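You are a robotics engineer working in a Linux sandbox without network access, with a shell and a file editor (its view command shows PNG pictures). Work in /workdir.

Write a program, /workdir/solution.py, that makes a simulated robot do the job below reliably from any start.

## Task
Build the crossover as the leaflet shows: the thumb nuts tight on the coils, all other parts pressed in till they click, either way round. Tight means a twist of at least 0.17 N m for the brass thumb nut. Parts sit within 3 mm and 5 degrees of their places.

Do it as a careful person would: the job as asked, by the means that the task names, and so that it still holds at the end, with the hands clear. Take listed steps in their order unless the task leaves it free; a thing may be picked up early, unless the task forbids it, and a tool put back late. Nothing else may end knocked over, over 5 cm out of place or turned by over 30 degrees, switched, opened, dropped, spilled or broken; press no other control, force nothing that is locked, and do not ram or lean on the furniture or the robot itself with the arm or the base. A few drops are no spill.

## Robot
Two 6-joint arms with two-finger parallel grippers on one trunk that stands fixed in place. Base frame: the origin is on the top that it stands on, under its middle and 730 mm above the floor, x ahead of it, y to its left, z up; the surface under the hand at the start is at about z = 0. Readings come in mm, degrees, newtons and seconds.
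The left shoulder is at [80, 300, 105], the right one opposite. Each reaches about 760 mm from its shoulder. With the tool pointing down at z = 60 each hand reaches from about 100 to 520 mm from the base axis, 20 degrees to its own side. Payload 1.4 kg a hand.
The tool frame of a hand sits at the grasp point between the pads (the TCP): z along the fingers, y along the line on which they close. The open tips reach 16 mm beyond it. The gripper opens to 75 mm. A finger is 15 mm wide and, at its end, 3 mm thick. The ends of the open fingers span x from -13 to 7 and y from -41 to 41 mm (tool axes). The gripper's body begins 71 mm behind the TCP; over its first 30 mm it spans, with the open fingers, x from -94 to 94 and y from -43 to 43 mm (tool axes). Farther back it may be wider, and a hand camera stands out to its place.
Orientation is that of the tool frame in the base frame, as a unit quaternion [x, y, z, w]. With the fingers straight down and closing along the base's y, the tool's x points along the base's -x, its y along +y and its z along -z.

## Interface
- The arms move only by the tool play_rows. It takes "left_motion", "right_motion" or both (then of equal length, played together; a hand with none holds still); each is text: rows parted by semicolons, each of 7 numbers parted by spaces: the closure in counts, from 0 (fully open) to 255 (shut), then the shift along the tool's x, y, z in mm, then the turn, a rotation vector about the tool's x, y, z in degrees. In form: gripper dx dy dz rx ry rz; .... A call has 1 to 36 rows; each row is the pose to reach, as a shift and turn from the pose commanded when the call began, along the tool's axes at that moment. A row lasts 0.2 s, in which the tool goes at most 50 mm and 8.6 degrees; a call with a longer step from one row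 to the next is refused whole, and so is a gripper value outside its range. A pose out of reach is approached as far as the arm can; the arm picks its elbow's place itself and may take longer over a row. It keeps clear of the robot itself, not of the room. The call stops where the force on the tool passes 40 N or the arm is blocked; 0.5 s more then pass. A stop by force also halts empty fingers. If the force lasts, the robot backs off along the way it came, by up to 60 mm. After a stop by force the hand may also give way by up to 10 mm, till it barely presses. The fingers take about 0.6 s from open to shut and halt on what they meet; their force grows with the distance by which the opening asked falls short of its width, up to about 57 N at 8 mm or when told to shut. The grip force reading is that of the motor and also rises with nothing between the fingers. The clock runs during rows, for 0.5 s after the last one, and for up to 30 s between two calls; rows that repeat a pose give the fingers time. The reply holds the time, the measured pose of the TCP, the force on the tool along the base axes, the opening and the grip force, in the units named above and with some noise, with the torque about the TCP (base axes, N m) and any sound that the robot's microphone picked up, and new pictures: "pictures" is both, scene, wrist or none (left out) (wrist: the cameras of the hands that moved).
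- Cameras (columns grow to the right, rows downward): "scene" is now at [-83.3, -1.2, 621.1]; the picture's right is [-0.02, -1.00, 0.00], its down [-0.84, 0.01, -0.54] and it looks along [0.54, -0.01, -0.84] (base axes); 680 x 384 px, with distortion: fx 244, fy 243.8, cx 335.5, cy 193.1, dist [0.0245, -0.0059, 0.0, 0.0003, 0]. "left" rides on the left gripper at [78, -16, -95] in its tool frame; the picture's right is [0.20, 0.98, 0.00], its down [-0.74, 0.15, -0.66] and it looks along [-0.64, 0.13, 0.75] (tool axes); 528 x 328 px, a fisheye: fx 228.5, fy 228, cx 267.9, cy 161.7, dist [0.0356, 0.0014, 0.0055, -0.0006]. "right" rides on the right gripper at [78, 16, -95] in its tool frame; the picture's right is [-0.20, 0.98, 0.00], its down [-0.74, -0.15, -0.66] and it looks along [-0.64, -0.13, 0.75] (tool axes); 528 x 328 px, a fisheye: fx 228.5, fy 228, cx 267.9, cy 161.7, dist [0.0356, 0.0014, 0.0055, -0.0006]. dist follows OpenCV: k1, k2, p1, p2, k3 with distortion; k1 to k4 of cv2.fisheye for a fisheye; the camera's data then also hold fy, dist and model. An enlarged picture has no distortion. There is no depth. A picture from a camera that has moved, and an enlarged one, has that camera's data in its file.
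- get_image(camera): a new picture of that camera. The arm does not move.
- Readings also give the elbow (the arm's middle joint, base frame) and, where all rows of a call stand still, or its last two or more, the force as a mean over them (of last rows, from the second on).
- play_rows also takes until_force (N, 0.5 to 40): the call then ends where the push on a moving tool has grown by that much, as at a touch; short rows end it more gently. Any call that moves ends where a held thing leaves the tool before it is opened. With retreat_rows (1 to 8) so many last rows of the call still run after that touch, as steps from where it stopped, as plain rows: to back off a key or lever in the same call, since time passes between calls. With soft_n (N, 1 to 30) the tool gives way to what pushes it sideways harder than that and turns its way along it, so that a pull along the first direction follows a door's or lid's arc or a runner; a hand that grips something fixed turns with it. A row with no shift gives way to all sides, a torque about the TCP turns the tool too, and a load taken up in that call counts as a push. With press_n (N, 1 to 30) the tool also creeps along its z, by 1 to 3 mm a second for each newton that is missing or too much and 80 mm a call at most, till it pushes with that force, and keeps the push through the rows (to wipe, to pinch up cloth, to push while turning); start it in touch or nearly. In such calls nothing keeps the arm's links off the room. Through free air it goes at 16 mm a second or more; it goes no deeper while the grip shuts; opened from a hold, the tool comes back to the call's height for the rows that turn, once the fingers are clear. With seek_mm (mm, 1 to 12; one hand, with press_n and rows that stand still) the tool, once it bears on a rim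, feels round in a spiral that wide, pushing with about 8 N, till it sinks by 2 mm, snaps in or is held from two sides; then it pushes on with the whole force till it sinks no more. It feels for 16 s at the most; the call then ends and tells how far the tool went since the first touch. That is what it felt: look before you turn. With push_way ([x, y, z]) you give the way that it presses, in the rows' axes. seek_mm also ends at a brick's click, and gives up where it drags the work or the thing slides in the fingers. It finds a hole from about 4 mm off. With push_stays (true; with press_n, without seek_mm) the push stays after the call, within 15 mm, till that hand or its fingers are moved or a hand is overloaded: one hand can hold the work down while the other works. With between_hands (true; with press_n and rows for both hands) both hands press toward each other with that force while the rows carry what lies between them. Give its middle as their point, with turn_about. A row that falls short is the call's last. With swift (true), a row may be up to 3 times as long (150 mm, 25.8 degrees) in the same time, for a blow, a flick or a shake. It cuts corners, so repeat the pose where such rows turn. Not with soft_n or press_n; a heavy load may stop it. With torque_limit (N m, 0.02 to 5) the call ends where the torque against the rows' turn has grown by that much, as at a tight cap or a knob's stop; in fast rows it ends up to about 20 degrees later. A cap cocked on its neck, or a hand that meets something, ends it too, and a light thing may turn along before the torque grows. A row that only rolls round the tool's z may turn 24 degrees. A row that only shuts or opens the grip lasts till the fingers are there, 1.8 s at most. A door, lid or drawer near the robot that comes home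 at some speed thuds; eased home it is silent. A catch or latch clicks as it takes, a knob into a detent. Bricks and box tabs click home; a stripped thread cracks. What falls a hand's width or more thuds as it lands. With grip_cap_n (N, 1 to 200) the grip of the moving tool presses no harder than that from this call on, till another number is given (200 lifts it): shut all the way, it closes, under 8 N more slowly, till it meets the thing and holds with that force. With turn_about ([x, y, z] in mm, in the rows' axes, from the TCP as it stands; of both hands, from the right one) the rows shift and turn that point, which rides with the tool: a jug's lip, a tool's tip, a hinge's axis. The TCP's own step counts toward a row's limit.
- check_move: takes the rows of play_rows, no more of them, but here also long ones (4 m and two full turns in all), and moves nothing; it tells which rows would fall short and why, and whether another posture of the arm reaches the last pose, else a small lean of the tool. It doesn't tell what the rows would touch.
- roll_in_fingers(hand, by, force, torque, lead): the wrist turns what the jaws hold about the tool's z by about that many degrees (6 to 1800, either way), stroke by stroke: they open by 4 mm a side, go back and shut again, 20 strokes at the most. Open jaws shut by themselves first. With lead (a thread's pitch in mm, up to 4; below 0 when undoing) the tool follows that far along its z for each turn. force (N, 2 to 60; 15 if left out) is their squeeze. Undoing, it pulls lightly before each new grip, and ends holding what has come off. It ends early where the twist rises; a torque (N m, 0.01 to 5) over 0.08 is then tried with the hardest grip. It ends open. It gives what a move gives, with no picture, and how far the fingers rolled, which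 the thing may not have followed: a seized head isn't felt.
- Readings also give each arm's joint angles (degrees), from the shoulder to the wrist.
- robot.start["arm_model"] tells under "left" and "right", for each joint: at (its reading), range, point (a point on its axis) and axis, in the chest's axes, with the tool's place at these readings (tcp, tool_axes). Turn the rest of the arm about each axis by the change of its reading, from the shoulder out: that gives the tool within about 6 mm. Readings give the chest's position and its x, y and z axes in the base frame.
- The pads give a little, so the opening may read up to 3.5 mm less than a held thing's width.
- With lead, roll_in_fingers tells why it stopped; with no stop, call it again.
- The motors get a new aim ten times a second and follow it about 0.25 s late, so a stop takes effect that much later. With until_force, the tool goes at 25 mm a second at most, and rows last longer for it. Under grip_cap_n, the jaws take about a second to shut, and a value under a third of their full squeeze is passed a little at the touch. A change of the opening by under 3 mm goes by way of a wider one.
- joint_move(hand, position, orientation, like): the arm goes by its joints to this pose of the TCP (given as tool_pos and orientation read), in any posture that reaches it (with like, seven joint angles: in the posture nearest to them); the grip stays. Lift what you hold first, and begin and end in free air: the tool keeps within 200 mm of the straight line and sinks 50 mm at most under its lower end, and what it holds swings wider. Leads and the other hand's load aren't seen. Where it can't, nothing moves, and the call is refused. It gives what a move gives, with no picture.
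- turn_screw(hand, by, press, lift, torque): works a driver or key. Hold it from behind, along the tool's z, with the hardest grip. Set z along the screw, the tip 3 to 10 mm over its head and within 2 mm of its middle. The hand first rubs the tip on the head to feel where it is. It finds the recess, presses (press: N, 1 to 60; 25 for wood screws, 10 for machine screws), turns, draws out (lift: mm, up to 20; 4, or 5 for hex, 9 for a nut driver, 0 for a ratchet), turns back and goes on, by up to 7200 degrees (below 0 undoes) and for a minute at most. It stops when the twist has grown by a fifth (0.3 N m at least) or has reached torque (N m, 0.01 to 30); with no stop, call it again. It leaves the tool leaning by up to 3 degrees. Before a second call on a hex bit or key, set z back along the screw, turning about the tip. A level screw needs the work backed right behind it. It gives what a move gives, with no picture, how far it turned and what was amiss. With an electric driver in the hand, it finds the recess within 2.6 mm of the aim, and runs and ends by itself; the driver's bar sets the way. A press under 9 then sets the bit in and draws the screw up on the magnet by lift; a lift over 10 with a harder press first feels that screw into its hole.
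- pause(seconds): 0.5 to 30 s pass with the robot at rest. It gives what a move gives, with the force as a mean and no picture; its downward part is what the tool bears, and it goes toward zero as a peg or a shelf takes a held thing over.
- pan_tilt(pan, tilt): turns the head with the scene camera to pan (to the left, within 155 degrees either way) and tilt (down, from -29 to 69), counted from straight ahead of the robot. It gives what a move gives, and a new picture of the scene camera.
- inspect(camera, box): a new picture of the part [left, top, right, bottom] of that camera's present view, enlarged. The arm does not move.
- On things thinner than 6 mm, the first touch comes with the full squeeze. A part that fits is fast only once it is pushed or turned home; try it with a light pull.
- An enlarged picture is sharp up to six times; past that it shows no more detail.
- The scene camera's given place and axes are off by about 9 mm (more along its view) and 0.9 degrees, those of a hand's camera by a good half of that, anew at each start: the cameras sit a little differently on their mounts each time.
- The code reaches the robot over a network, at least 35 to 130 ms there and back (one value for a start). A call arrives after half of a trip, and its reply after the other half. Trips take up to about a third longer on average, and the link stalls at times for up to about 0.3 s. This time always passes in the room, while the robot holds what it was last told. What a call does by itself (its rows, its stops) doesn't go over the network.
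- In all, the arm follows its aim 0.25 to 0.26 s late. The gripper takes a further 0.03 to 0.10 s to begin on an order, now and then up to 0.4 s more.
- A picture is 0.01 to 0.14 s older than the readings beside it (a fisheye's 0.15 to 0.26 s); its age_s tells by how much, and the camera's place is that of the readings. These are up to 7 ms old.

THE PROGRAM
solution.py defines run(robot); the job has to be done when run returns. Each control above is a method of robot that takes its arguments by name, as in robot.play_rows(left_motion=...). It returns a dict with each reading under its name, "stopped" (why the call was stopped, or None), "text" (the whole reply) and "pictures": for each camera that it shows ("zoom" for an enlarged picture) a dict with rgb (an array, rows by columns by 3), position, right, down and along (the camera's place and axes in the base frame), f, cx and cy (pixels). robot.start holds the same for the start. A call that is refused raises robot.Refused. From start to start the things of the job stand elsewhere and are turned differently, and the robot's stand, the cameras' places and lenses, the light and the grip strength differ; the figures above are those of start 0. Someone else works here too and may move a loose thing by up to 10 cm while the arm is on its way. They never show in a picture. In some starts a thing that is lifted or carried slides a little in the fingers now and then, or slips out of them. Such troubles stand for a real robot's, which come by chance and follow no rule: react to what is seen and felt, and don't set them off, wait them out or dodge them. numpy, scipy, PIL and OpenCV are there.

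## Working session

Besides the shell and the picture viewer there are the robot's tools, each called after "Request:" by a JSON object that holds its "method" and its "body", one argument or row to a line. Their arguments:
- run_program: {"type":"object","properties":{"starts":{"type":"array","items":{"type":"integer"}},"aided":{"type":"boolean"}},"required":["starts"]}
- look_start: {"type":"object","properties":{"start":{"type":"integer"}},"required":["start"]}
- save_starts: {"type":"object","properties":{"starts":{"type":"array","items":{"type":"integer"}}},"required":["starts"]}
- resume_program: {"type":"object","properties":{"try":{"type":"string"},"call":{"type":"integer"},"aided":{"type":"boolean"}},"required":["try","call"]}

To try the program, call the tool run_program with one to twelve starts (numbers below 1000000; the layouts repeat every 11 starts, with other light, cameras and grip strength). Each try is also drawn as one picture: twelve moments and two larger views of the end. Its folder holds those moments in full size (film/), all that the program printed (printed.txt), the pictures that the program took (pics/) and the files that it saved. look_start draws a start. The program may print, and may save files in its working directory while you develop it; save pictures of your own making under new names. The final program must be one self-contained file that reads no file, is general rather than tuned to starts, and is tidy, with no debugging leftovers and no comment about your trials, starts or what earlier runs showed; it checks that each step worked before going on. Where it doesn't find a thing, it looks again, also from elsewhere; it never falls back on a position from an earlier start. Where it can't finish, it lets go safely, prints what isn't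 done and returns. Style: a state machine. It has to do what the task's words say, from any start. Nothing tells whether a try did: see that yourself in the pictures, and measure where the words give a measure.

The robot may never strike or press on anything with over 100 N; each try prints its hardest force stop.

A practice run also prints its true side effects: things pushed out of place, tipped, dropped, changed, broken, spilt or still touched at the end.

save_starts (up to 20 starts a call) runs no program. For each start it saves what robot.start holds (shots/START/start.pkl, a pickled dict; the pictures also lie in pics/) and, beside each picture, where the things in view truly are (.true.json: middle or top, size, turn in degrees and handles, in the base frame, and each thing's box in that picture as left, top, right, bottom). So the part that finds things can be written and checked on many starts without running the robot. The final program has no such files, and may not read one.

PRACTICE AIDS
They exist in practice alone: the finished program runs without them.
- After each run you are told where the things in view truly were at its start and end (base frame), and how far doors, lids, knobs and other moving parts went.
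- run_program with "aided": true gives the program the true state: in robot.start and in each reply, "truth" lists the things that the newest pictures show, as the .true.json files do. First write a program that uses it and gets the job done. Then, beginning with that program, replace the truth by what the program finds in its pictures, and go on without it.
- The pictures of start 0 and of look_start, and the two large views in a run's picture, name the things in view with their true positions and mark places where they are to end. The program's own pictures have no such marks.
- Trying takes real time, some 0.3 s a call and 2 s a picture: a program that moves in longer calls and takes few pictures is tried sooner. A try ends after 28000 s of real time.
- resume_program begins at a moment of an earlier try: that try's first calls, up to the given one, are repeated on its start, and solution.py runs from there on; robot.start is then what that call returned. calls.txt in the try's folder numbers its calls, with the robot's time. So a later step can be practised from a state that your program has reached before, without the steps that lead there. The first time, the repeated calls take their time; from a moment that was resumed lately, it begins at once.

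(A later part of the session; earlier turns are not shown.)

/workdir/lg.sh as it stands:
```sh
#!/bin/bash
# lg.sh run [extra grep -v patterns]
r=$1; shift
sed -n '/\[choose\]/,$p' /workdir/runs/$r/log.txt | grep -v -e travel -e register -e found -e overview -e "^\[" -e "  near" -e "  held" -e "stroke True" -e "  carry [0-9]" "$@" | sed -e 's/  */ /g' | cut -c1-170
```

Request:
{"method": "run_program", "body": {
  "starts": [28,29,30,155]
}}

```text
start 28: the program ran to its end; ended at 1993 s after 864 calls; force stops 0; side effects: none; picture: runs/032_start28/film.png
truly, at the start (base frame, mm): large copper coil middle [194.0, 241.0, 26.0], turned 16.0 degrees; medium copper coil middle [451.0, 395.0, 24.0], turned 25.0 degrees; small copper coil middle [486.0, 198.0, 22.0], turned 158.0 degrees; brass thumb nut middle [313.0, 384.0, 21.0], turned 18.0 degrees; brass thumb nut middle [242.0, 75.0, 21.0], turned 66.0 degrees; brass thumb nut middle [155.0, 87.0, 10.0], turned 27.0 degrees; ceramic resistor middle [547.0, -172.0, 9.0], turned 20.0 degrees; ceramic resistor middle [180.0, -15.0, 16.0], turned -101.0 degrees; green terminal block middle [296.0, -333.0, 8.0], turned 45.0 degrees; green terminal block middle [140.0, -219.0, 10.0], turned 134.0 degrees; orange blade fuse middle [197.0, -239.0, 22.0], turned -78.0 degrees; yellow can capacitor middle [443.0, -254.0, 34.0], turned -164.0 degrees; blue can capacitor middle [569.0, -263.0, 20.0], turned 127.0 degrees; red can capacitor middle [359.0, -187.0, 29.0], turned -54.0 degrees; black can capacitor middle [268.0, -247.0, 26.0], turned 43.0 degrees; circuit board middle [357.0, 65.0, 38.0], turned -90.0 degrees
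truly, at the end (base frame, mm): large copper coil middle [398.0, 150.0, 37.0], turned 60.0 degrees; medium copper coil middle [397.0, 74.0, 35.0], turned -36.0 degrees; small copper coil middle [397.0, 6.0, 33.0], turned 124.0 degrees; brass thumb nut middle [397.0, 5.0, 53.0], turned -115.0 degrees; brass thumb nut middle [397.0, 73.0, 57.0], turned 117.0 degrees; brass thumb nut middle [397.0, 150.0, 61.0], turned 83.0 degrees; ceramic resistor middle [317.0, -39.0, 31.0], turned -90.0 degrees; ceramic resistor middle [317.0, -6.0, 31.0], turned -90.0 degrees; green terminal block middle [358.0, 204.0, 32.0], turned -90.0 degrees; green terminal block middle [140.0, -219.0, 10.0], turned 134.0 degrees; orange blade fuse middle [197.0, -239.0, 22.0], turned -78.0 degrees; yellow can capacitor middle [443.0, -254.0, 34.0], turned -164.0 degrees; blue can capacitor middle [569.0, -263.0, 20.0], turned 127.0 degrees; red can capacitor middle [359.0, -187.0, 29.0], turned -54.0 degrees; black can capacitor middle [268.0, -247.0, 26.0], turned 42.0 degrees; cable reeler crank middle [306.0, 680.0, 312.0], turned to 0.0 degrees (shut 0.0, open 360.0)
truly, parts that move: flight case left latch turns from 0 (shut) to 70 (open) degrees: 0 at the start, 0 to 0 on the way, 0 at the end; cable reeler crank turns from 0 (shut) to 360 (open) degrees: 0 at the start, 0 to 0 on the way, 0 at the end
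Fitted: the large coil at (40, 85).
Fitted: the medium coil at (40, 8).
grasp: the fingers are 0 mm apart on a part 38 mm wide
Fitted: the small coil at (40, -60).
Fitted: the thumb nut at (40, 85).
Fitted: the thumb nut at (40, 8).
Fitted: the thumb nut at (40, -60).
The resistor lies in its place but does not click, so it is taken to be upside down.
The resistor lies in its place but does not click, so it is taken to be upside down.
Fitted: the resistor at (-40, -72).
The resistor lies in its place but does not click, so it is taken to be upside down.
Fitted: the resistor at (-40, -105).
look: there is no grasp for the terminal block
look: there is no grasp for the terminal block
Fitted: the terminal block at (0, 139).
look: there is no grasp for the terminal block
look: there is no grasp for the terminal block
look: there is no grasp for the terminal block
look: there is no grasp for the terminal block
look: there is no grasp for the terminal block
look: the terminal block is not where it was
look: the terminal block is not where it was
There is no terminal block that a hand can take.
Not done: the terminal block at (0, -139) is not fitted.
Not done: the fuse at (48, -112) is not fitted.
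Not done: the black capacitor at (-37, -36) is not fitted.
Not done: the red capacitor at (-37, 3) is not fitted.
Not done: the blue capacitor at (-37, 47) is not fitted.
Not done: the yellow capacitor at (-37, 95) is not fitted.

start 29: the program ran to its end; ended at 1177 s after 625 calls; force stops 0; side effects: none; picture: runs/032_start29/film.png
truly, at the start (base frame, mm): large copper coil middle [379.0, 412.0, 26.0], turned -30.0 degrees; medium copper coil middle [483.0, 133.0, 24.0], turned 78.0 degrees; small copper coil middle [492.0, 259.0, 22.0], turned -133.0 degrees; brass thumb nut middle [215.0, 146.0, 21.0], turned -9.0 degrees; brass thumb nut middle [567.0, 323.0, 10.0], turned 83.0 degrees; brass thumb nut middle [221.0, 336.0, 21.0], turned -22.0 degrees; ceramic resistor middle [481.0, -233.0, 20.0], turned 59.0 degrees; ceramic resistor middle [481.0, -172.0, 20.0], turned 31.0 degrees; green terminal block middle [163.0, 120.0, 10.0], turned 176.0 degrees; green terminal block middle [230.0, -7.0, 21.0], turned 86.0 degrees; orange blade fuse middle [174.0, -194.0, 5.0], turned 143.0 degrees; yellow can capacitor middle [477.0, -65.0, 34.0], turned -53.0 degrees; blue can capacitor middle [393.0, -263.0, 31.0], turned -122.0 degrees; red can capacitor middle [550.0, -270.0, 18.0], turned -174.0 degrees; black can capacitor middle [158.0, -73.0, 15.0], turned 113.0 degrees; circuit board middle [357.0, 65.0, 38.0], turned -90.0 degrees
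truly, at the end (base frame, mm): large copper coil middle [398.0, 151.0, 37.0], turned -90.0 degrees; medium copper coil middle [397.0, 74.0, 35.0], turned 78.0 degrees; small copper coil middle [396.0, 6.0, 33.0], turned -178.0 degrees; brass thumb nut middle [397.0, 151.0, 61.0], turned 4.0 degrees; brass thumb nut middle [397.0, 6.0, 53.0], turned -90.0 degrees; brass thumb nut middle [397.0, 74.0, 57.0], turned -38.0 degrees; ceramic resistor middle [317.0, -6.0, 31.0], turned 90.0 degrees; ceramic resistor middle [317.0, -39.0, 31.0], turned -90.0 degrees; green terminal block middle [357.0, 205.0, 32.0], turned -90.0 degrees; green terminal block middle [357.0, -73.0, 32.0], turned 90.0 degrees; orange blade fuse middle [405.0, -46.0, 33.0], turned 90.0 degrees; yellow can capacitor middle [320.0, 161.0, 45.0], turned 158.0 degrees; blue can capacitor middle [320.0, 113.0, 42.0], turned -92.0 degrees; red can capacitor middle [320.0, 69.0, 40.0], turned -130.0 degrees; black can capacitor middle [320.0, 30.0, 37.0], turned 173.0 degrees; circuit board middle [357.0, 66.0, 38.0], turned -90.0 degrees
truly, parts that move: flight case left latch turns from 0 (shut) to 70 (open) degrees: 0 at the start, 0 to 0 on the way, 0 at the end
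Fitted: the large coil at (40, 85).
Fitted: the medium coil at (40, 8).
Fitted: the small coil at (40, -60).
Fitted: the thumb nut at (40, 85).
Fitted: the thumb nut at (40, 8).
Fitted: the thumb nut at (40, -60).
Fitted: the resistor at (-40, -105).
Fitted: the resistor at (-40, -72).
Fitted: the terminal block at (0, -139).
Fitted: the terminal block at (0, 139).
Fitted: the fuse at (48, -112).
Fitted: the black capacitor at (-37, -36).
Fitted: the red capacitor at (-37, 3).
Fitted: the blue capacitor at (-37, 47).
Fitted: the yellow capacitor at (-37, 95).

start 30: the program ran to its end; ended at 1169 s after 646 calls; force stops 0; side effects: none; picture: runs/032_start30/film.png
truly, at the start (base frame, mm): large copper coil middle [536.0, 355.0, 23.0], turned -148.0 degrees; medium copper coil middle [356.0, 359.0, 24.0], turned 104.0 degrees; small copper coil middle [280.0, 423.0, 22.0], turned -140.0 degrees; brass thumb nut middle [165.0, 143.0, 10.0], turned -48.0 degrees; brass thumb nut middle [181.0, 39.0, 11.0], turned 94.0 degrees; brass thumb nut middle [437.0, 423.0, 21.0], turned 170.0 degrees; ceramic resistor middle [231.0, -215.0, 20.0], turned 50.0 degrees; ceramic resistor middle [568.0, -192.0, 9.0], turned -174.0 degrees; green terminal block middle [248.0, 179.0, 21.0], turned 171.0 degrees; green terminal block middle [247.0, 5.0, 21.0], turned -4.0 degrees; orange blade fuse middle [549.0, -265.0, 5.0], turned -132.0 degrees; yellow can capacitor middle [426.0, -327.0, 23.0], turned -50.0 degrees; blue can capacitor middle [245.0, -281.0, 31.0], turned -178.0 degrees; red can capacitor middle [475.0, -116.0, 29.0], turned 0.0 degrees; black can capacitor middle [341.0, -323.0, 15.0], turned -31.0 degrees; circuit board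 middle [357.0, 65.0, 38.0], turned -90.0 degrees
truly, at the end (base frame, mm): large copper coil middle [397.0, 152.0, 37.0], turned -104.0 degrees; medium copper coil middle [397.0, 74.0, 35.0], turned 45.0 degrees; small copper coil middle [397.0, 6.0, 33.0], turned 160.0 degrees; brass thumb nut middle [398.0, 151.0, 61.0], turned -31.0 degrees; brass thumb nut middle [398.0, 74.0, 57.0], turned 92.0 degrees; brass thumb nut middle [398.0, 6.0, 53.0], turned 61.0 degrees; ceramic resistor middle [318.0, -39.0, 31.0], turned -90.0 degrees; ceramic resistor middle [318.0, -6.0, 31.0], turned -90.0 degrees; green terminal block middle [358.0, 205.0, 32.0], turned -90.0 degrees; green terminal block middle [358.0, -73.0, 32.0], turned -90.0 degrees; orange blade fuse middle [406.0, -46.0, 33.0], turned 90.0 degrees; yellow can capacitor middle [321.0, 161.0, 44.0], turned -155.0 degrees; blue can capacitor middle [321.0, 113.0, 42.0], turned -163.0 degrees; red can capacitor middle [321.0, 69.0, 40.0], turned 30.0 degrees; black can capacitor middle [321.0, 30.0, 37.0], turned 14.0 degrees; cable reeler crank middle [306.0, 680.0, 312.0], turned to 0.0 degrees (shut 0.0, open 360.0)
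truly, parts that move: flight case left latch turns from 0 (shut) to 70 (open) degrees: 0 at the start, 0 to 0 on the way, 0 at the end; cable reeler crank turns from 0 (shut) to 360 (open) degrees: 0 at the start, 0 to 0 on the way, 0 at the end
Fitted: the large coil at (40, 85).
Fitted: the medium coil at (40, 8).
Fitted: the small coil at (40, -60).
Fitted: the thumb nut at (40, 85).
Fitted: the thumb nut at (40, 8).
Fitted: the thumb nut at (40, -60).
Fitted: the resistor at (-40, -105).
Fitted: the resistor at (-40, -72).
Fitted: the terminal block at (0, 139).
Fitted: the terminal block at (0, -139).
Fitted: the fuse at (48, -112).
Fitted: the black capacitor at (-37, -36).
Fitted: the red capacitor at (-37, 3).
Fitted: the blue capacitor at (-37, 47).
Fitted: the yellow capacitor at (-37, 95).

start 155: the program ran to its end; ended at 1202 s after 677 calls; force stops 0; side effects: none; picture: runs/032_start155/film.png
truly, at the start (base frame, mm): large copper coil middle [482.0, 215.0, 26.0], turned 90.0 degrees; medium copper coil middle [542.0, 319.0, 19.0], turned -158.0 degrees; small copper coil middle [171.0, 127.0, 16.0], turned 177.0 degrees; brass thumb nut middle [194.0, 251.0, 21.0], turned 165.0 degrees; brass thumb nut middle [238.0, 171.0, 21.0], turned 163.0 degrees; ceramic resistor middle [220.0, 11.0, 20.0], turned -52.0 degrees; ceramic resistor middle [465.0, -16.0, 20.0], turned -165.0 degrees; green terminal block middle [168.0, -95.0, 10.0], turned 158.0 degrees; green terminal block middle [248.0, -271.0, 21.0], turned -175.0 degrees; orange blade fuse middle [518.0, -264.0, 22.0], turned 127.0 degrees; yellow can capacitor middle [339.0, -275.0, 34.0], turned 177.0 degrees; blue can capacitor middle [510.0, -326.0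, 20.0], turned -175.0 degrees; red can capacitor middle [411.0, -192.0, 29.0], turned -112.0 degrees; black can capacitor middle [424.0, -265.0, 26.0], turned -38.0 degrees; circuit board middle [357.0, 65.0, 38.0], turned -90.0 degrees; crossover kit board middle [357.0, 65.0, 10.0], turned -90.0 degrees
truly, at the end (base frame, mm): large copper coil middle [397.0, 150.0, 37.0], turned 45.0 degrees; medium copper coil middle [397.0, 74.0, 35.0], turned -84.0 degrees; small copper coil middle [397.0, 6.0, 33.0], turned -120.0 degrees; brass thumb nut middle [397.0, 151.0, 61.0], turned 180.0 degrees; brass thumb nut middle [397.0, 74.0, 57.0], turned -168.0 degrees; brass thumb nut middle [397.0, 6.0, 53.0], turned -19.0 degrees; ceramic resistor middle [317.0, -6.0, 31.0], turned -90.0 degrees; ceramic resistor middle [317.0, -39.0, 31.0], turned -90.0 degrees; green terminal block middle [358.0, 205.0, 32.0], turned -90.0 degrees; green terminal block middle [357.0, -73.0, 32.0], turned 89.0 degrees; orange blade fuse middle [405.0, -46.0, 33.0], turned 90.0 degrees; yellow can capacitor middle [320.0, 161.0, 44.0], turned -138.0 degrees; blue can capacitor middle [320.0, 113.0, 42.0], turned 20.0 degrees; red can capacitor middle [320.0, 69.0, 40.0], turned -112.0 degrees; black can capacitor middle [320.0, 30.0, 37.0], turned 23.0 degrees; cable reeler crank middle [306.0, 680.0, 312.0], turned to 0.0 degrees (shut 0.0, open 360.0)
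truly, parts that move: flight case left latch turns from 0 (shut) to 70 (open) degrees: 0 at the start, 0 to 0 on the way, 0 at the end; cable reeler crank turns from 0 (shut) to 360 (open) degrees: 0 at the start, 0 to 0 on the way, 0 at the end
Fitted: the large coil at (40, 85).
Fitted: the medium coil at (40, 8).
Fitted: the small coil at (40, -60).
Fitted: the thumb nut at (40, 85).
Fitted: the thumb nut at (40, 8).
Fitted: the thumb nut at (40, -60).
Fitted: the resistor at (-40, -72).
Fitted: the resistor at (-40, -105).
Fitted: the terminal block at (0, -139).
Fitted: the terminal block at (0, 139).
Fitted: the fuse at (48, -112).
Fitted: the black capacitor at (-37, -36).
Fitted: the red capacitor at (-37, 3).
Fitted: the blue capacitor at (-37, 47).
Fitted: the yellow capacitor at (-37, 95).
```

```bash
cd /workdir; cp -r src src_032; ./lg.sh 032_start28 -e stroke -e snug -e "size cue" -e facing -e "  offset" -e "nut above" | awk '/plan resistor/{f=1} f' | cut -c1-165 | head -130
```

```text
 plan resistor [-177. -80. -5. -37. 0. 163.] right 12 27.0 [-178. -81. 13. -4. -3. 168.] cost 4.8 True [-40. -72. 8. 0. 0. 0.]
 plan resistor [-219. 268. -14. 0. 0. 83.] None
 seen 0.82 0.96 [-3.3 0.49 -5.75] tilt 0.1
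 plan resistor [-181. -79. -11. -0. -0. 170.] right 12 27.0 [-181. -80. 5. -0. -0. 170.] cost 1.9 True [ -40. -105. 8. 0. 0. 0.]
 entered -4.0 aim [0. 0.] offset [-0.76 -0.18] False
 depth 3.4 3.4 offset [-0.02 -0.3 ]
 pressed 1.5 offset [-1.05 -0.78] False
 home [-0.03 -0.18 -0.09 0.64 7.73 -0.39] False
 thumb 12 [-1.17 0.04 3.94] False
 thumb 24 [-3.48 -1.79 0.33] False
 plan resistor [ -40. -105. 8. 180. 0. 0.] right 12 27.0 [ -47. -105. 21. -0. -30. 0.] cost 27.4 False [-126. -130. 14. -104. 60. 80.]
 plan resistor [-219. 268. -14. 0. 0. 83.] None
 seen 0.9 0.95 [-7.45 2.01 6.2 ] tilt 8.0
 plan resistor [ -47. -103. 15. -179. 1. 13.] right 12 27.0 [ -53. -103. 25. -0. -30. -1.] cost 24.8 False [-126. -130. 14. -98. 56. 86.]
 plan resistor [-126. -130. 13. -91. 52. 91.] left 12 27.0 [-130. -123. 27. -16. -27. -59.] cost 14.6 False [-126. 100. 3. 12. 12. -89.]
 plan resistor [-219. 268. -14. 0. 0. 83.] None
 seen 0.86 0.97 [-0.27 0.19 0.52] tilt 90.0
 plan resistor [-126. -130. 13. -92. 52. 91.] left 12 27.0 [-130. -123. 27. -15. -27. -57.] cost 14.5 False [-126. 100. 3. 12. 12. -89.]
 plan resistor [-126. 100. -3. 0. 0. -90.] left 12 27.0 [-126. 100. 13. -0. 0. -90.] cost 1.6 True [-40. -72. 8. 0. 0. 0.]
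 plan resistor [-219. 268. -14. 0. 0. 83.] None
 seen 0.87 0.98 [-2.99 1.69 -0.23] tilt 0.1
 plan resistor [-129. 102. -3. 0. 0. -85.] left 12 27.0 [-129. 102. 13. 0. 0. -85.] cost 1.9 True [-40. -72. 8. 0. 0. 0.]
 entered -6.5 aim [0. 0.] offset [0.47 0.6 ] False
 depth 6.6 5.9 offset [-0.69 0.43]
 pressed -1.6 offset [0.22 0.54] False
 home [-0.13 0.48 -0.64 0. 0.03 0. ] False
 thumb 12 [ 2.13 -0.45 -2.22] False
 thumb 24 [ 2.58 -0.24 -3.61] False
 plan resistor [-40. -72. 8. 180. 0. 0.] right 12 27.0 [-47. -72. 21. -0. -30. 0.] cost 27.9 False [-126. -130. 14. -104. 60. 80.]
 plan resistor [-219. 268. -14. 0. 0. 83.] None
 seen 0.9 0.92 [-4.63 1.58 3.59] tilt 0.1
 plan resistor [ -45. -70. 12. -180. 2. 0.] right 12 27.0 [-52. -70. 25. -0. -30. -1.] cost 27.2 False [-126. -130. 14. -104. 60. 80.]
 plan resistor [-126. -130. 13. -91. 52. 91.] left 12 27.0 [-130. -123. 27. -16. -27. -59.] cost 14.6 False [-126. 100. 3. 12. 12. -89.]
 plan resistor [-219. 268. -14. 0. 0. 83.] None
 seen 0.87 0.97 [ 1.01 -3.13 0.67] tilt 90.0
 plan resistor [-125. -133. 14. -91. 52. 91.] left 12 27.0 [-129. -126. 27. -16. -27. -58.] cost 14.6 False [-126. 100. 3. 12. 12. -89.]
 plan resistor [-126. 100. -3. 0. 0. -90.] left 48 63.0 [-126. 100. 13. 0. -0. 0.] cost 3.0 True [-40. -72. 8. 0. 0. 0.]
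 plan resistor [-219. 268. -14. 0. 0. 83.] None
 seen 0.92 0.99 [2.47 2.15 0.29] tilt 0.0
 plan resistor [-124. 102. -2. -0. 0. -94.] left 48 63.0 [-124. 102. 14. -0. 0. -4.] cost 3.2 True [-40. -72. 8. 0. 0. 0.]
 ! {'heard': 'snap'}
 entered -5.8 aim [0. 0.] offset [ 0.14 -0.39] True
 home [-0.44 -0.1 -0.13 -0.01 0.01 0.02] True
 thumb 12 [-0.1 -2.12 -1.91] True
 plan resistor [-219. 268. -14. 0. 0. 83.] None
 plan resistor [ 199. -302. 4. 33. 3. 157.] right 12 27.0 [ 193. -299. 19. -10. -21. -17.] cost 15.7 False [-126. -55. 3. -23. -0. -178.]
 seen 0.75 0.69 [-12.86 67.4 -12.86] tilt 0.1
 plan resistor [ 186. -235. -9. -0. -0. 109.] right 48 63.0 [ 179. -237. 8. 4. -22. 19.] cost 7.8 True [ -40. -105. 8. 0. 0. 0.]
 seen 0.86 0.7 [ 5.06 -1.88 -6.25] tilt 0.1
 plan resistor [ 191. -236. -15. -0. -0. 110.] right 48 63.0 [ 184. -239. 1. 4. -22. 20.] cost 8.5 True [ -40. -105. 8. 0. 0. 0.]
 entered -5.9 aim [0. 0.] offset [-0.9 -0.75] False
 depth 6.1 5.7 offset [-0.65 -0.57]
 pressed -0.9 offset [-1.65 -1.77] False
 home [-0.65 0.08 -0.03 0.01 0.05 -0.02] False
 thumb 12 [-0.4 -1.62 0.41] False
 thumb 24 [-3.33 -7.11 -3.79] False
 plan resistor [ -40. -105. 8. 0. 180. 0.] right 12 27.0 [ -47. -105. 21. 0. -30. -0.] cost 27.6 False [-126. -130. 14. -54. -94. -42.]
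 seen 0.84 0.98 [-2.79 -0.54 3.34] tilt 18.6
 plan resistor [ -43. -106. 12. -3. -177. -29.] right 12 27.0 [ -51. -110. 25. 18. -29. -7.] cost 29.6 False [-126. -130. 14. -54. -94. -42.]
 plan resistor [-126. -130. 13. -47. -81. -47.] left 12 27.0 [-130. -123. 27. -16. -27. -59.] cost 14.8 False [-126. 100. 3. 12. -12. 89.]
 seen 0.87 0.94 [-11.09 24.12 -15.42] tilt 0.2
 plan resistor [-137. -106. -3. -95. -153. 0.] left 12 27.0 [-140. -100. 9. -17. -27. -62.] cost 28.0 False [-126. 100. 14. 54. -94. 42.]
 seen 0.87 0.96 [-0.41 1.33 0.76] tilt 0.2
 plan resistor [-138. -105. -2. -94. -153. -0.] left 12 27.0 [-140. -99. 10. -17. -27. -62.] cost 28.2 False [-126. 100. 14. 54. -94. 42.]
 plan resistor [-126. 100. 13. 47. -81. 47.] left 12 27.0 [-130. 93. 27. 16. -27. 59.] cost 15.2 False [-126. 100. 3. 12. -12. 89.]
 seen 0.86 0.99 [-0.9 4.88 0.17] tilt 90.0
 plan resistor [-127. 105. 13. 49. -80. 49.] left 12 27.0 [-128. 104. 24. 4. -7. 63.] cost 19.5 False [-126. 100. 13. -69. -69. -69.]
 plan resistor [-126. 100. 13. -69. -69. -69.] left 12 27.0 [-126. 113. 23. -41. 41. 83.] cost 13.8 False [-126. -55. 0. 8. -5. 120.]
 seen 0.92 0.97 [-0.77 0.23 -1.11] tilt 89.9
 plan resistor [-127. 100. 12. -70. -69. -70.] left 12 27.0 [-127. 109. 21. -35. 36. 84.] cost 14.2 False [-126. -55. 3. -23. 0. -178.]
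 plan resistor [-126. -55. -3. -0. -0. -180.] right 12 27.0 [-126. -55. 13. -0. -0. 0.] cost 1.7 True [ -40. -105. 8. 0. 0. 0.]
 seen 0.88 0.96 [-3.23 0.7 0.63] tilt 0.1
 plan resistor [-129. -54. -2. 0. -0. 179.] right 12 27.0 [-129. -54. 14. 0. 0. -1.] cost 1.6 True [ -40. -105. 8. 0. 0. 0.]
 ! {'heard': 'snap'}
 entered -6.7 aim [0. 0.] offset [ 0.31 -0.57] True
 home [ 0. 0.02 -0.07 0. 0.01 -0.02] True
 thumb 12 [ 0.82 -0.23 -2.14] True
 plan terminal block [ -61. -399. -14. 85. 35. 35.] right 36 51.0 [ -59. -401. 0. 3. 7. -45.] cost 21.9 False [-126. -55. -3. 52. -91. -91.]
 plan terminal block [-217. -285. -12. 0. -0. 44.] None
 seen 0.88 0.82 [-0.79 1.2 -0.88] tilt 90.1
 plan terminal block [ -61. -398. -15. 85. 35. 35.] right 36 51.0 [ -60. -400. 1. 3. 7. -45.] cost 22.2 False [-126. -55. -3. 52. -91. -91.]
 plan terminal block [-126. -55. -3. 52. -91. -91.] left 36 51.0 [-132. -51. 9. -8. -29. -29.] cost 14.7 False [-126. 100. 0. 15. 0. -0.]
 plan terminal block [-217. -285. -12. 0. -0. 44.] right 16 31.0 [-213. -281. -2. -11. 29. 43.] cost 9.8 False [-126. -130. -1. 0. 0. -60.]
 seen 0.93 0.9 [-0.37 0.41 1.44] tilt 0.2
 plan terminal block [-217. -285. -11. -0. -0. 44.] None
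TROUBLE there is no grasp for the terminal block
 plan terminal block [-217. -285. -12. 0. -0. 44.] right 16 31.0 [-213. -281. -2. -11. 29. 43.] cost 10.0 False [-126. -130. -1. 0. -0. -60.]
 plan terminal block [-126. -57. -3. 53. -91. -91.] left 36 51.0 [-132. -53. 9. -8. -29. -29.] cost 14.7 False [-126. 100. 0. 15. -0. 0.]
 seen 0.93 0.89 [-0.46 0.46 1.4 ] tilt 0.2
 plan terminal block [-217. -285. -11. -0. -0. 44.] None
TROUBLE there is no grasp for the terminal block
 plan terminal block [-125. -57. -3. 52. -91. -91.] left 36 51.0 [-131. -53. 9. -8. -29. -29.] cost 14.7 False [-126. 100. 0. 15. -0. 0.]
 plan terminal block [-217. -284. -11. -167. -67. 0.] None
 seen 0.87 0.26 [-2. 0.46 0.36] tilt 90.0
 plan terminal block [-127. -56. -3. 53. -90. -91.] left 36 51.0 [-133. -53. 10. -8. -29. -29.] cost 14.6 False [-126. 100. 0. 15. 0. -0.]
 plan terminal block [-126. 100. -1. 0. -0. -0.] left 16 31.0 [-126. 100. 15. 0. -0. -0.] cost 0.9 True [ 0. 139. 10. 0. 0. 0.]
 plan terminal block [-217. -284. -11. -167. -67. 0.] None
 seen 0.88 0.97 [-1.33 2.55 -0.13] tilt 0.1
 plan terminal block [-127. 103. -1. -0. -0. 1.] left 16 31.0 [-127. 103. 15. -0. -0. 1.] cost 1.1 True [ 0. 139. 10. 0. 0. 0.]
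 ! {'heard': 'snap'}
 entered -6.6 aim [0. 0.] offset [0.7 0.1] True
 home [ 0.03 -0.12 -0.05 0.02 0.02 -0.03] True
 thumb 12 [ 1.57 0.03 -1.31] True
 plan terminal block [-217. -284. -11. -167. -67. 0.] None
 plan terminal block [-217. -285. -12. 0. 0. 44.] right 16 31.0 [-213. -281. -2. -11. 29. 43.] cost 10.0 False [-126. -130. -1. 0. 0. -60.]
 seen 0.92 0.9 [-0.06 0.3 1.08] tilt 0.2
 plan terminal block [-217. -285. -11. -0. -0. 44.] None
TROUBLE there is no grasp for the terminal block
 plan terminal block [-217. -284. -11. -167. -68. 0.] None
 plan terminal block [-216. -285. -12. 0. -0. 44.] right 16 31.0 [-212. -281. -2. -11. 29. 43.] cost 10.0 False [-126. -130. -1. 0. 0. -60.]
 seen 0.93 0.91 [-0.73 0.68 1.72] tilt 0.0
 plan terminal block [-217. -284. -10. -0. 0. 44.] None
TROUBLE there is no grasp for the terminal block
 plan terminal block [-217. -285. -12. 0. 0. 44.] right 16 31.0 [-213. -281. -2. -11. 29. 43.] cost 10.0 False [-126. -130. -1. 0. -0. -60.]
 seen 0.93 0.89 [-0.53 0.31 1.36] tilt 0.2
 plan terminal block [-217. -285. -11. -0. -0. 44.] None
TROUBLE there is no grasp for the terminal block
 plan terminal block [-217. -284. -11. -167. -68. 0.] None
 plan terminal block [-216. -285. -12. -0. 0. -136.] right 16 31.0 [-212. -281. -2. -11. 29. 43.] cost 10.0 False [-126. -130. -1. -0. -0. 120.]
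 seen 0.93 0.89 [-1.17 0.38 1.65] tilt 0.2
 plan terminal block [-217. -285. -10. 0. -0. -136.] None
TROUBLE there is no grasp for the terminal block
 plan terminal block [-217. -285. -12. -0. 0. -136.] right 16 31.0 [-213. -281. -2. -11. 29. 43.] cost 10.0 False [-126. -130. -1. 0. -0. 120.]
 seen 0.94 0.89 [-0.71 0.96 1.83] tilt 0.0
 plan terminal block [-218. -284. -10. -0. -0. -136.] None
TROUBLE there is no grasp for the terminal block
 plan terminal block [-217. -284. -11. 67. -167. 0.] None
 plan terminal block [ -9. 135. 25. -5. -9. 180.] left 16 31.0 [-14. 133. 40. 5. -18. -1.] cost 3.1 True [ 0. -139. 10. 0. 0. 0.]
TROUBLE the terminal block is not where it was
 plan terminal block [ -12. 134. 28. 2. 5. -179.] left 16 31.0 [-16. 133. 43. 3. -16. 0.] cost 2.7 True [ 0. -139. 10. 0. 0. 0.]
```

```bash
cd /workdir && ls && wc -l src/*.py && cat cfg.py build.py devtail.py
```

```text
__pycache__
boardmodel.py
build.py
cfg.py
cfg_sv.py
cfg_tilt.py
crops.py
det.sh
devtail.py
e1.py
e2.py
e3.py
e4.py
e5.py
e6.py
e7.py
e8.py
edit.py
exp.py
fingermodel.py
kidx.py
lg.sh
lib.py
lib2.py
mont.py
ov.py
pal.py
pics
rebuild.py
runs
shape.py
shots
solution.py
src
src_025
src_030
src_032
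start0
t.py
t2.py
ta.py
tclose.py
tcol.py
tcol2.py
tcol3.py
tcol4.py
tcrease.py
tdbg.py
tdbg2.py
tdet.py
tdet2.py
tf.py
tf2.py
tf3.py
tface.py
thead.py
tleaf.py
tlook.py
tm.py
tmiss.py
tmount.py
tplan.py
treg.py
tshape.py
tshape2.py
tshape3.py
tshape4.py
tshape5.py
tshow.py
tslid.py
tslid2.py
tsv.py
tsv2.py
tturn.py
v
   188 src/a_geometry.py
   128 src/b_solids.py
   257 src/c_things.py
   248 src/d_vision.py
   227 src/e_finding.py
    89 src/f_room.py
   267 src/g_arm.py
   148 src/h_planner.py
    69 src/i_head.py
   702 src/j_job.py
  2323 total
VERBOSE=False; SEATED=False
import glob, sys, re
s=''.join(open(f).read() for f in sorted(glob.glob('/workdir/src/*.py')))
if len(sys.argv)>1 and sys.argv[1]=='final':
    s=''.join(l for l in s.splitlines(True) if not l.rstrip().endswith('#DEV'))
else:
    s+=open('/workdir/devtail.py').read()+(open(sys.argv[1]).read() if len(sys.argv)>1 else '')
compile(s,'solution.py','exec'); open('/workdir/solution.py','w').write(s); print(len(s.splitlines()),'lines')


# ---- development only ----
import os, pickle, time, traceback
np.set_printoptions(precision=2, suppress=True, linewidth=220)
_f=open('log.txt','w'); _T=[]; _S=dict(n=0,t=0.0,t0=time.time(),calls=0,truth={})
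START=int(os.getcwd().split('start')[-1]) if 'start' in os.getcwd() else -1
def log(*a): print(*a,file=_f,flush=True)
def clock(job): return f"t={_S['t']:.0f} real={time.time()-_S['t0']:.0f} call={_S['calls']}"
def track(arm,reply):
    _T.append(dict(hand=arm.hand,t=reply['time_s'],cmd=arm.kinematics.solve(arm.command),q=arm.joints,aim=arm.aim,sag=arm.sag,force=reply[arm.hand+'_ft_force'],moment=arm.moment,w=arm.opening,state=_S.get('state'),call=_S['calls'],tool=arm.tool,goal=arm.goal))
    odd={k:v for k,v in reply.items() if (k in('stopped','heard') and v) or 'reach' in k or 'short' in k}
    if odd: log('    !',odd)
    if VERBOSE: log('     mv',arm.hand,'err',(arm.tool-arm.goal)[:3,3],'dq',arm.joints-arm.aim,'F',reply[arm.hand+'_ft_force'],'w',arm.opening)
def keep(tag,view,body,others,ok):
    _S['n']+=1; im=np.ascontiguousarray(view.rgb[:,:,::-1]).copy()
    pickle.dump(dict(tag=tag,call=_S['calls'],f=view.f,middle=view.middle,pose=view.pose,body=body and body.pose,ok=ok,others=[(getattr(getattr(o,'kind',None),'name',len(o.solids)),o.pose) for o in others],**_S['info']()),open(f"k{_S['n']:03d}.pkl",'wb'))
    cv2.imwrite(f"k{_S['n']:03d}_raw.png",im)
    _f.seek(_f.tell()-1); log('  #%d'%_S['n'])
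def seated(job):
    if SEATED and job.held is not None:
        _S['seated']=True; h=job.held; r=job.arm.calibration.residual
        try: job.sight_place(job.place.pose[2,3]+job.rest())
        except Trouble as e: log(e)
        log('  SEATED',job.part.kind.name,'held error',(job.arm.tool@h-job.arm.tool@job.held)[:3,3],'off',(job.arm.tool@job.held-job.move.target)[:2,3]); job.held=h; job.arm.calibration.residual=r; _S['seated']=False
class Spy:
    def __init__(s,robot): s._r=robot; s.start=robot.start; s.Refused=robot.Refused
    def __getattr__(s,name):
        def call(**k):
            r=getattr(s._r,name)(**k); _S['calls']+=1; _S['t']=r.get('time_s',_S['t'])
            if r.get('truth'): _S['truth']=r['truth']
            return r
        return call
def run(robot):
    job=Job(Spy(robot))
    _S['info']=lambda: dict(kind=job.part and job.part.kind.name,held=job.held,arms=[(a.hand,a.calibration.mount,a.opening,a.parked) for a in job.arms],target=job.move and job.move.target,rest=job.place and job.rest(),seated=_S.get('seated'),truth=_S['truth'],parts=[(p.kind.name,p.pose) for p in job.others()])
    try:
        setup(job); job.run()
    except Exception:
        log(traceback.format_exc()); raise
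    finally:
        log('END',clock(job)); pickle.dump(_T,open('track.pkl','wb')); pickle.dump([(a.hand,a.calibration.samples,a.calibration.values,a.calibration.base,a.calibration.mount) for a in job.arms],open('calib.pkl','wb'))
VERBOSE=False; SEATED=False
def setup(job): pass
def only(job,names):
    """work on these places alone, but know all parts"""
    keepers=[p for i,p in enumerate(PLACES) if i in names]; fa=Finder.find_all
    Job.todo=property(lambda s:[p for p in keepers if p not in s.fitted])
    Finder.find_all=lambda s,kinds,least=0.8: fa(s,[p.kind for p in PLACES if p not in job.fitted],least)
```

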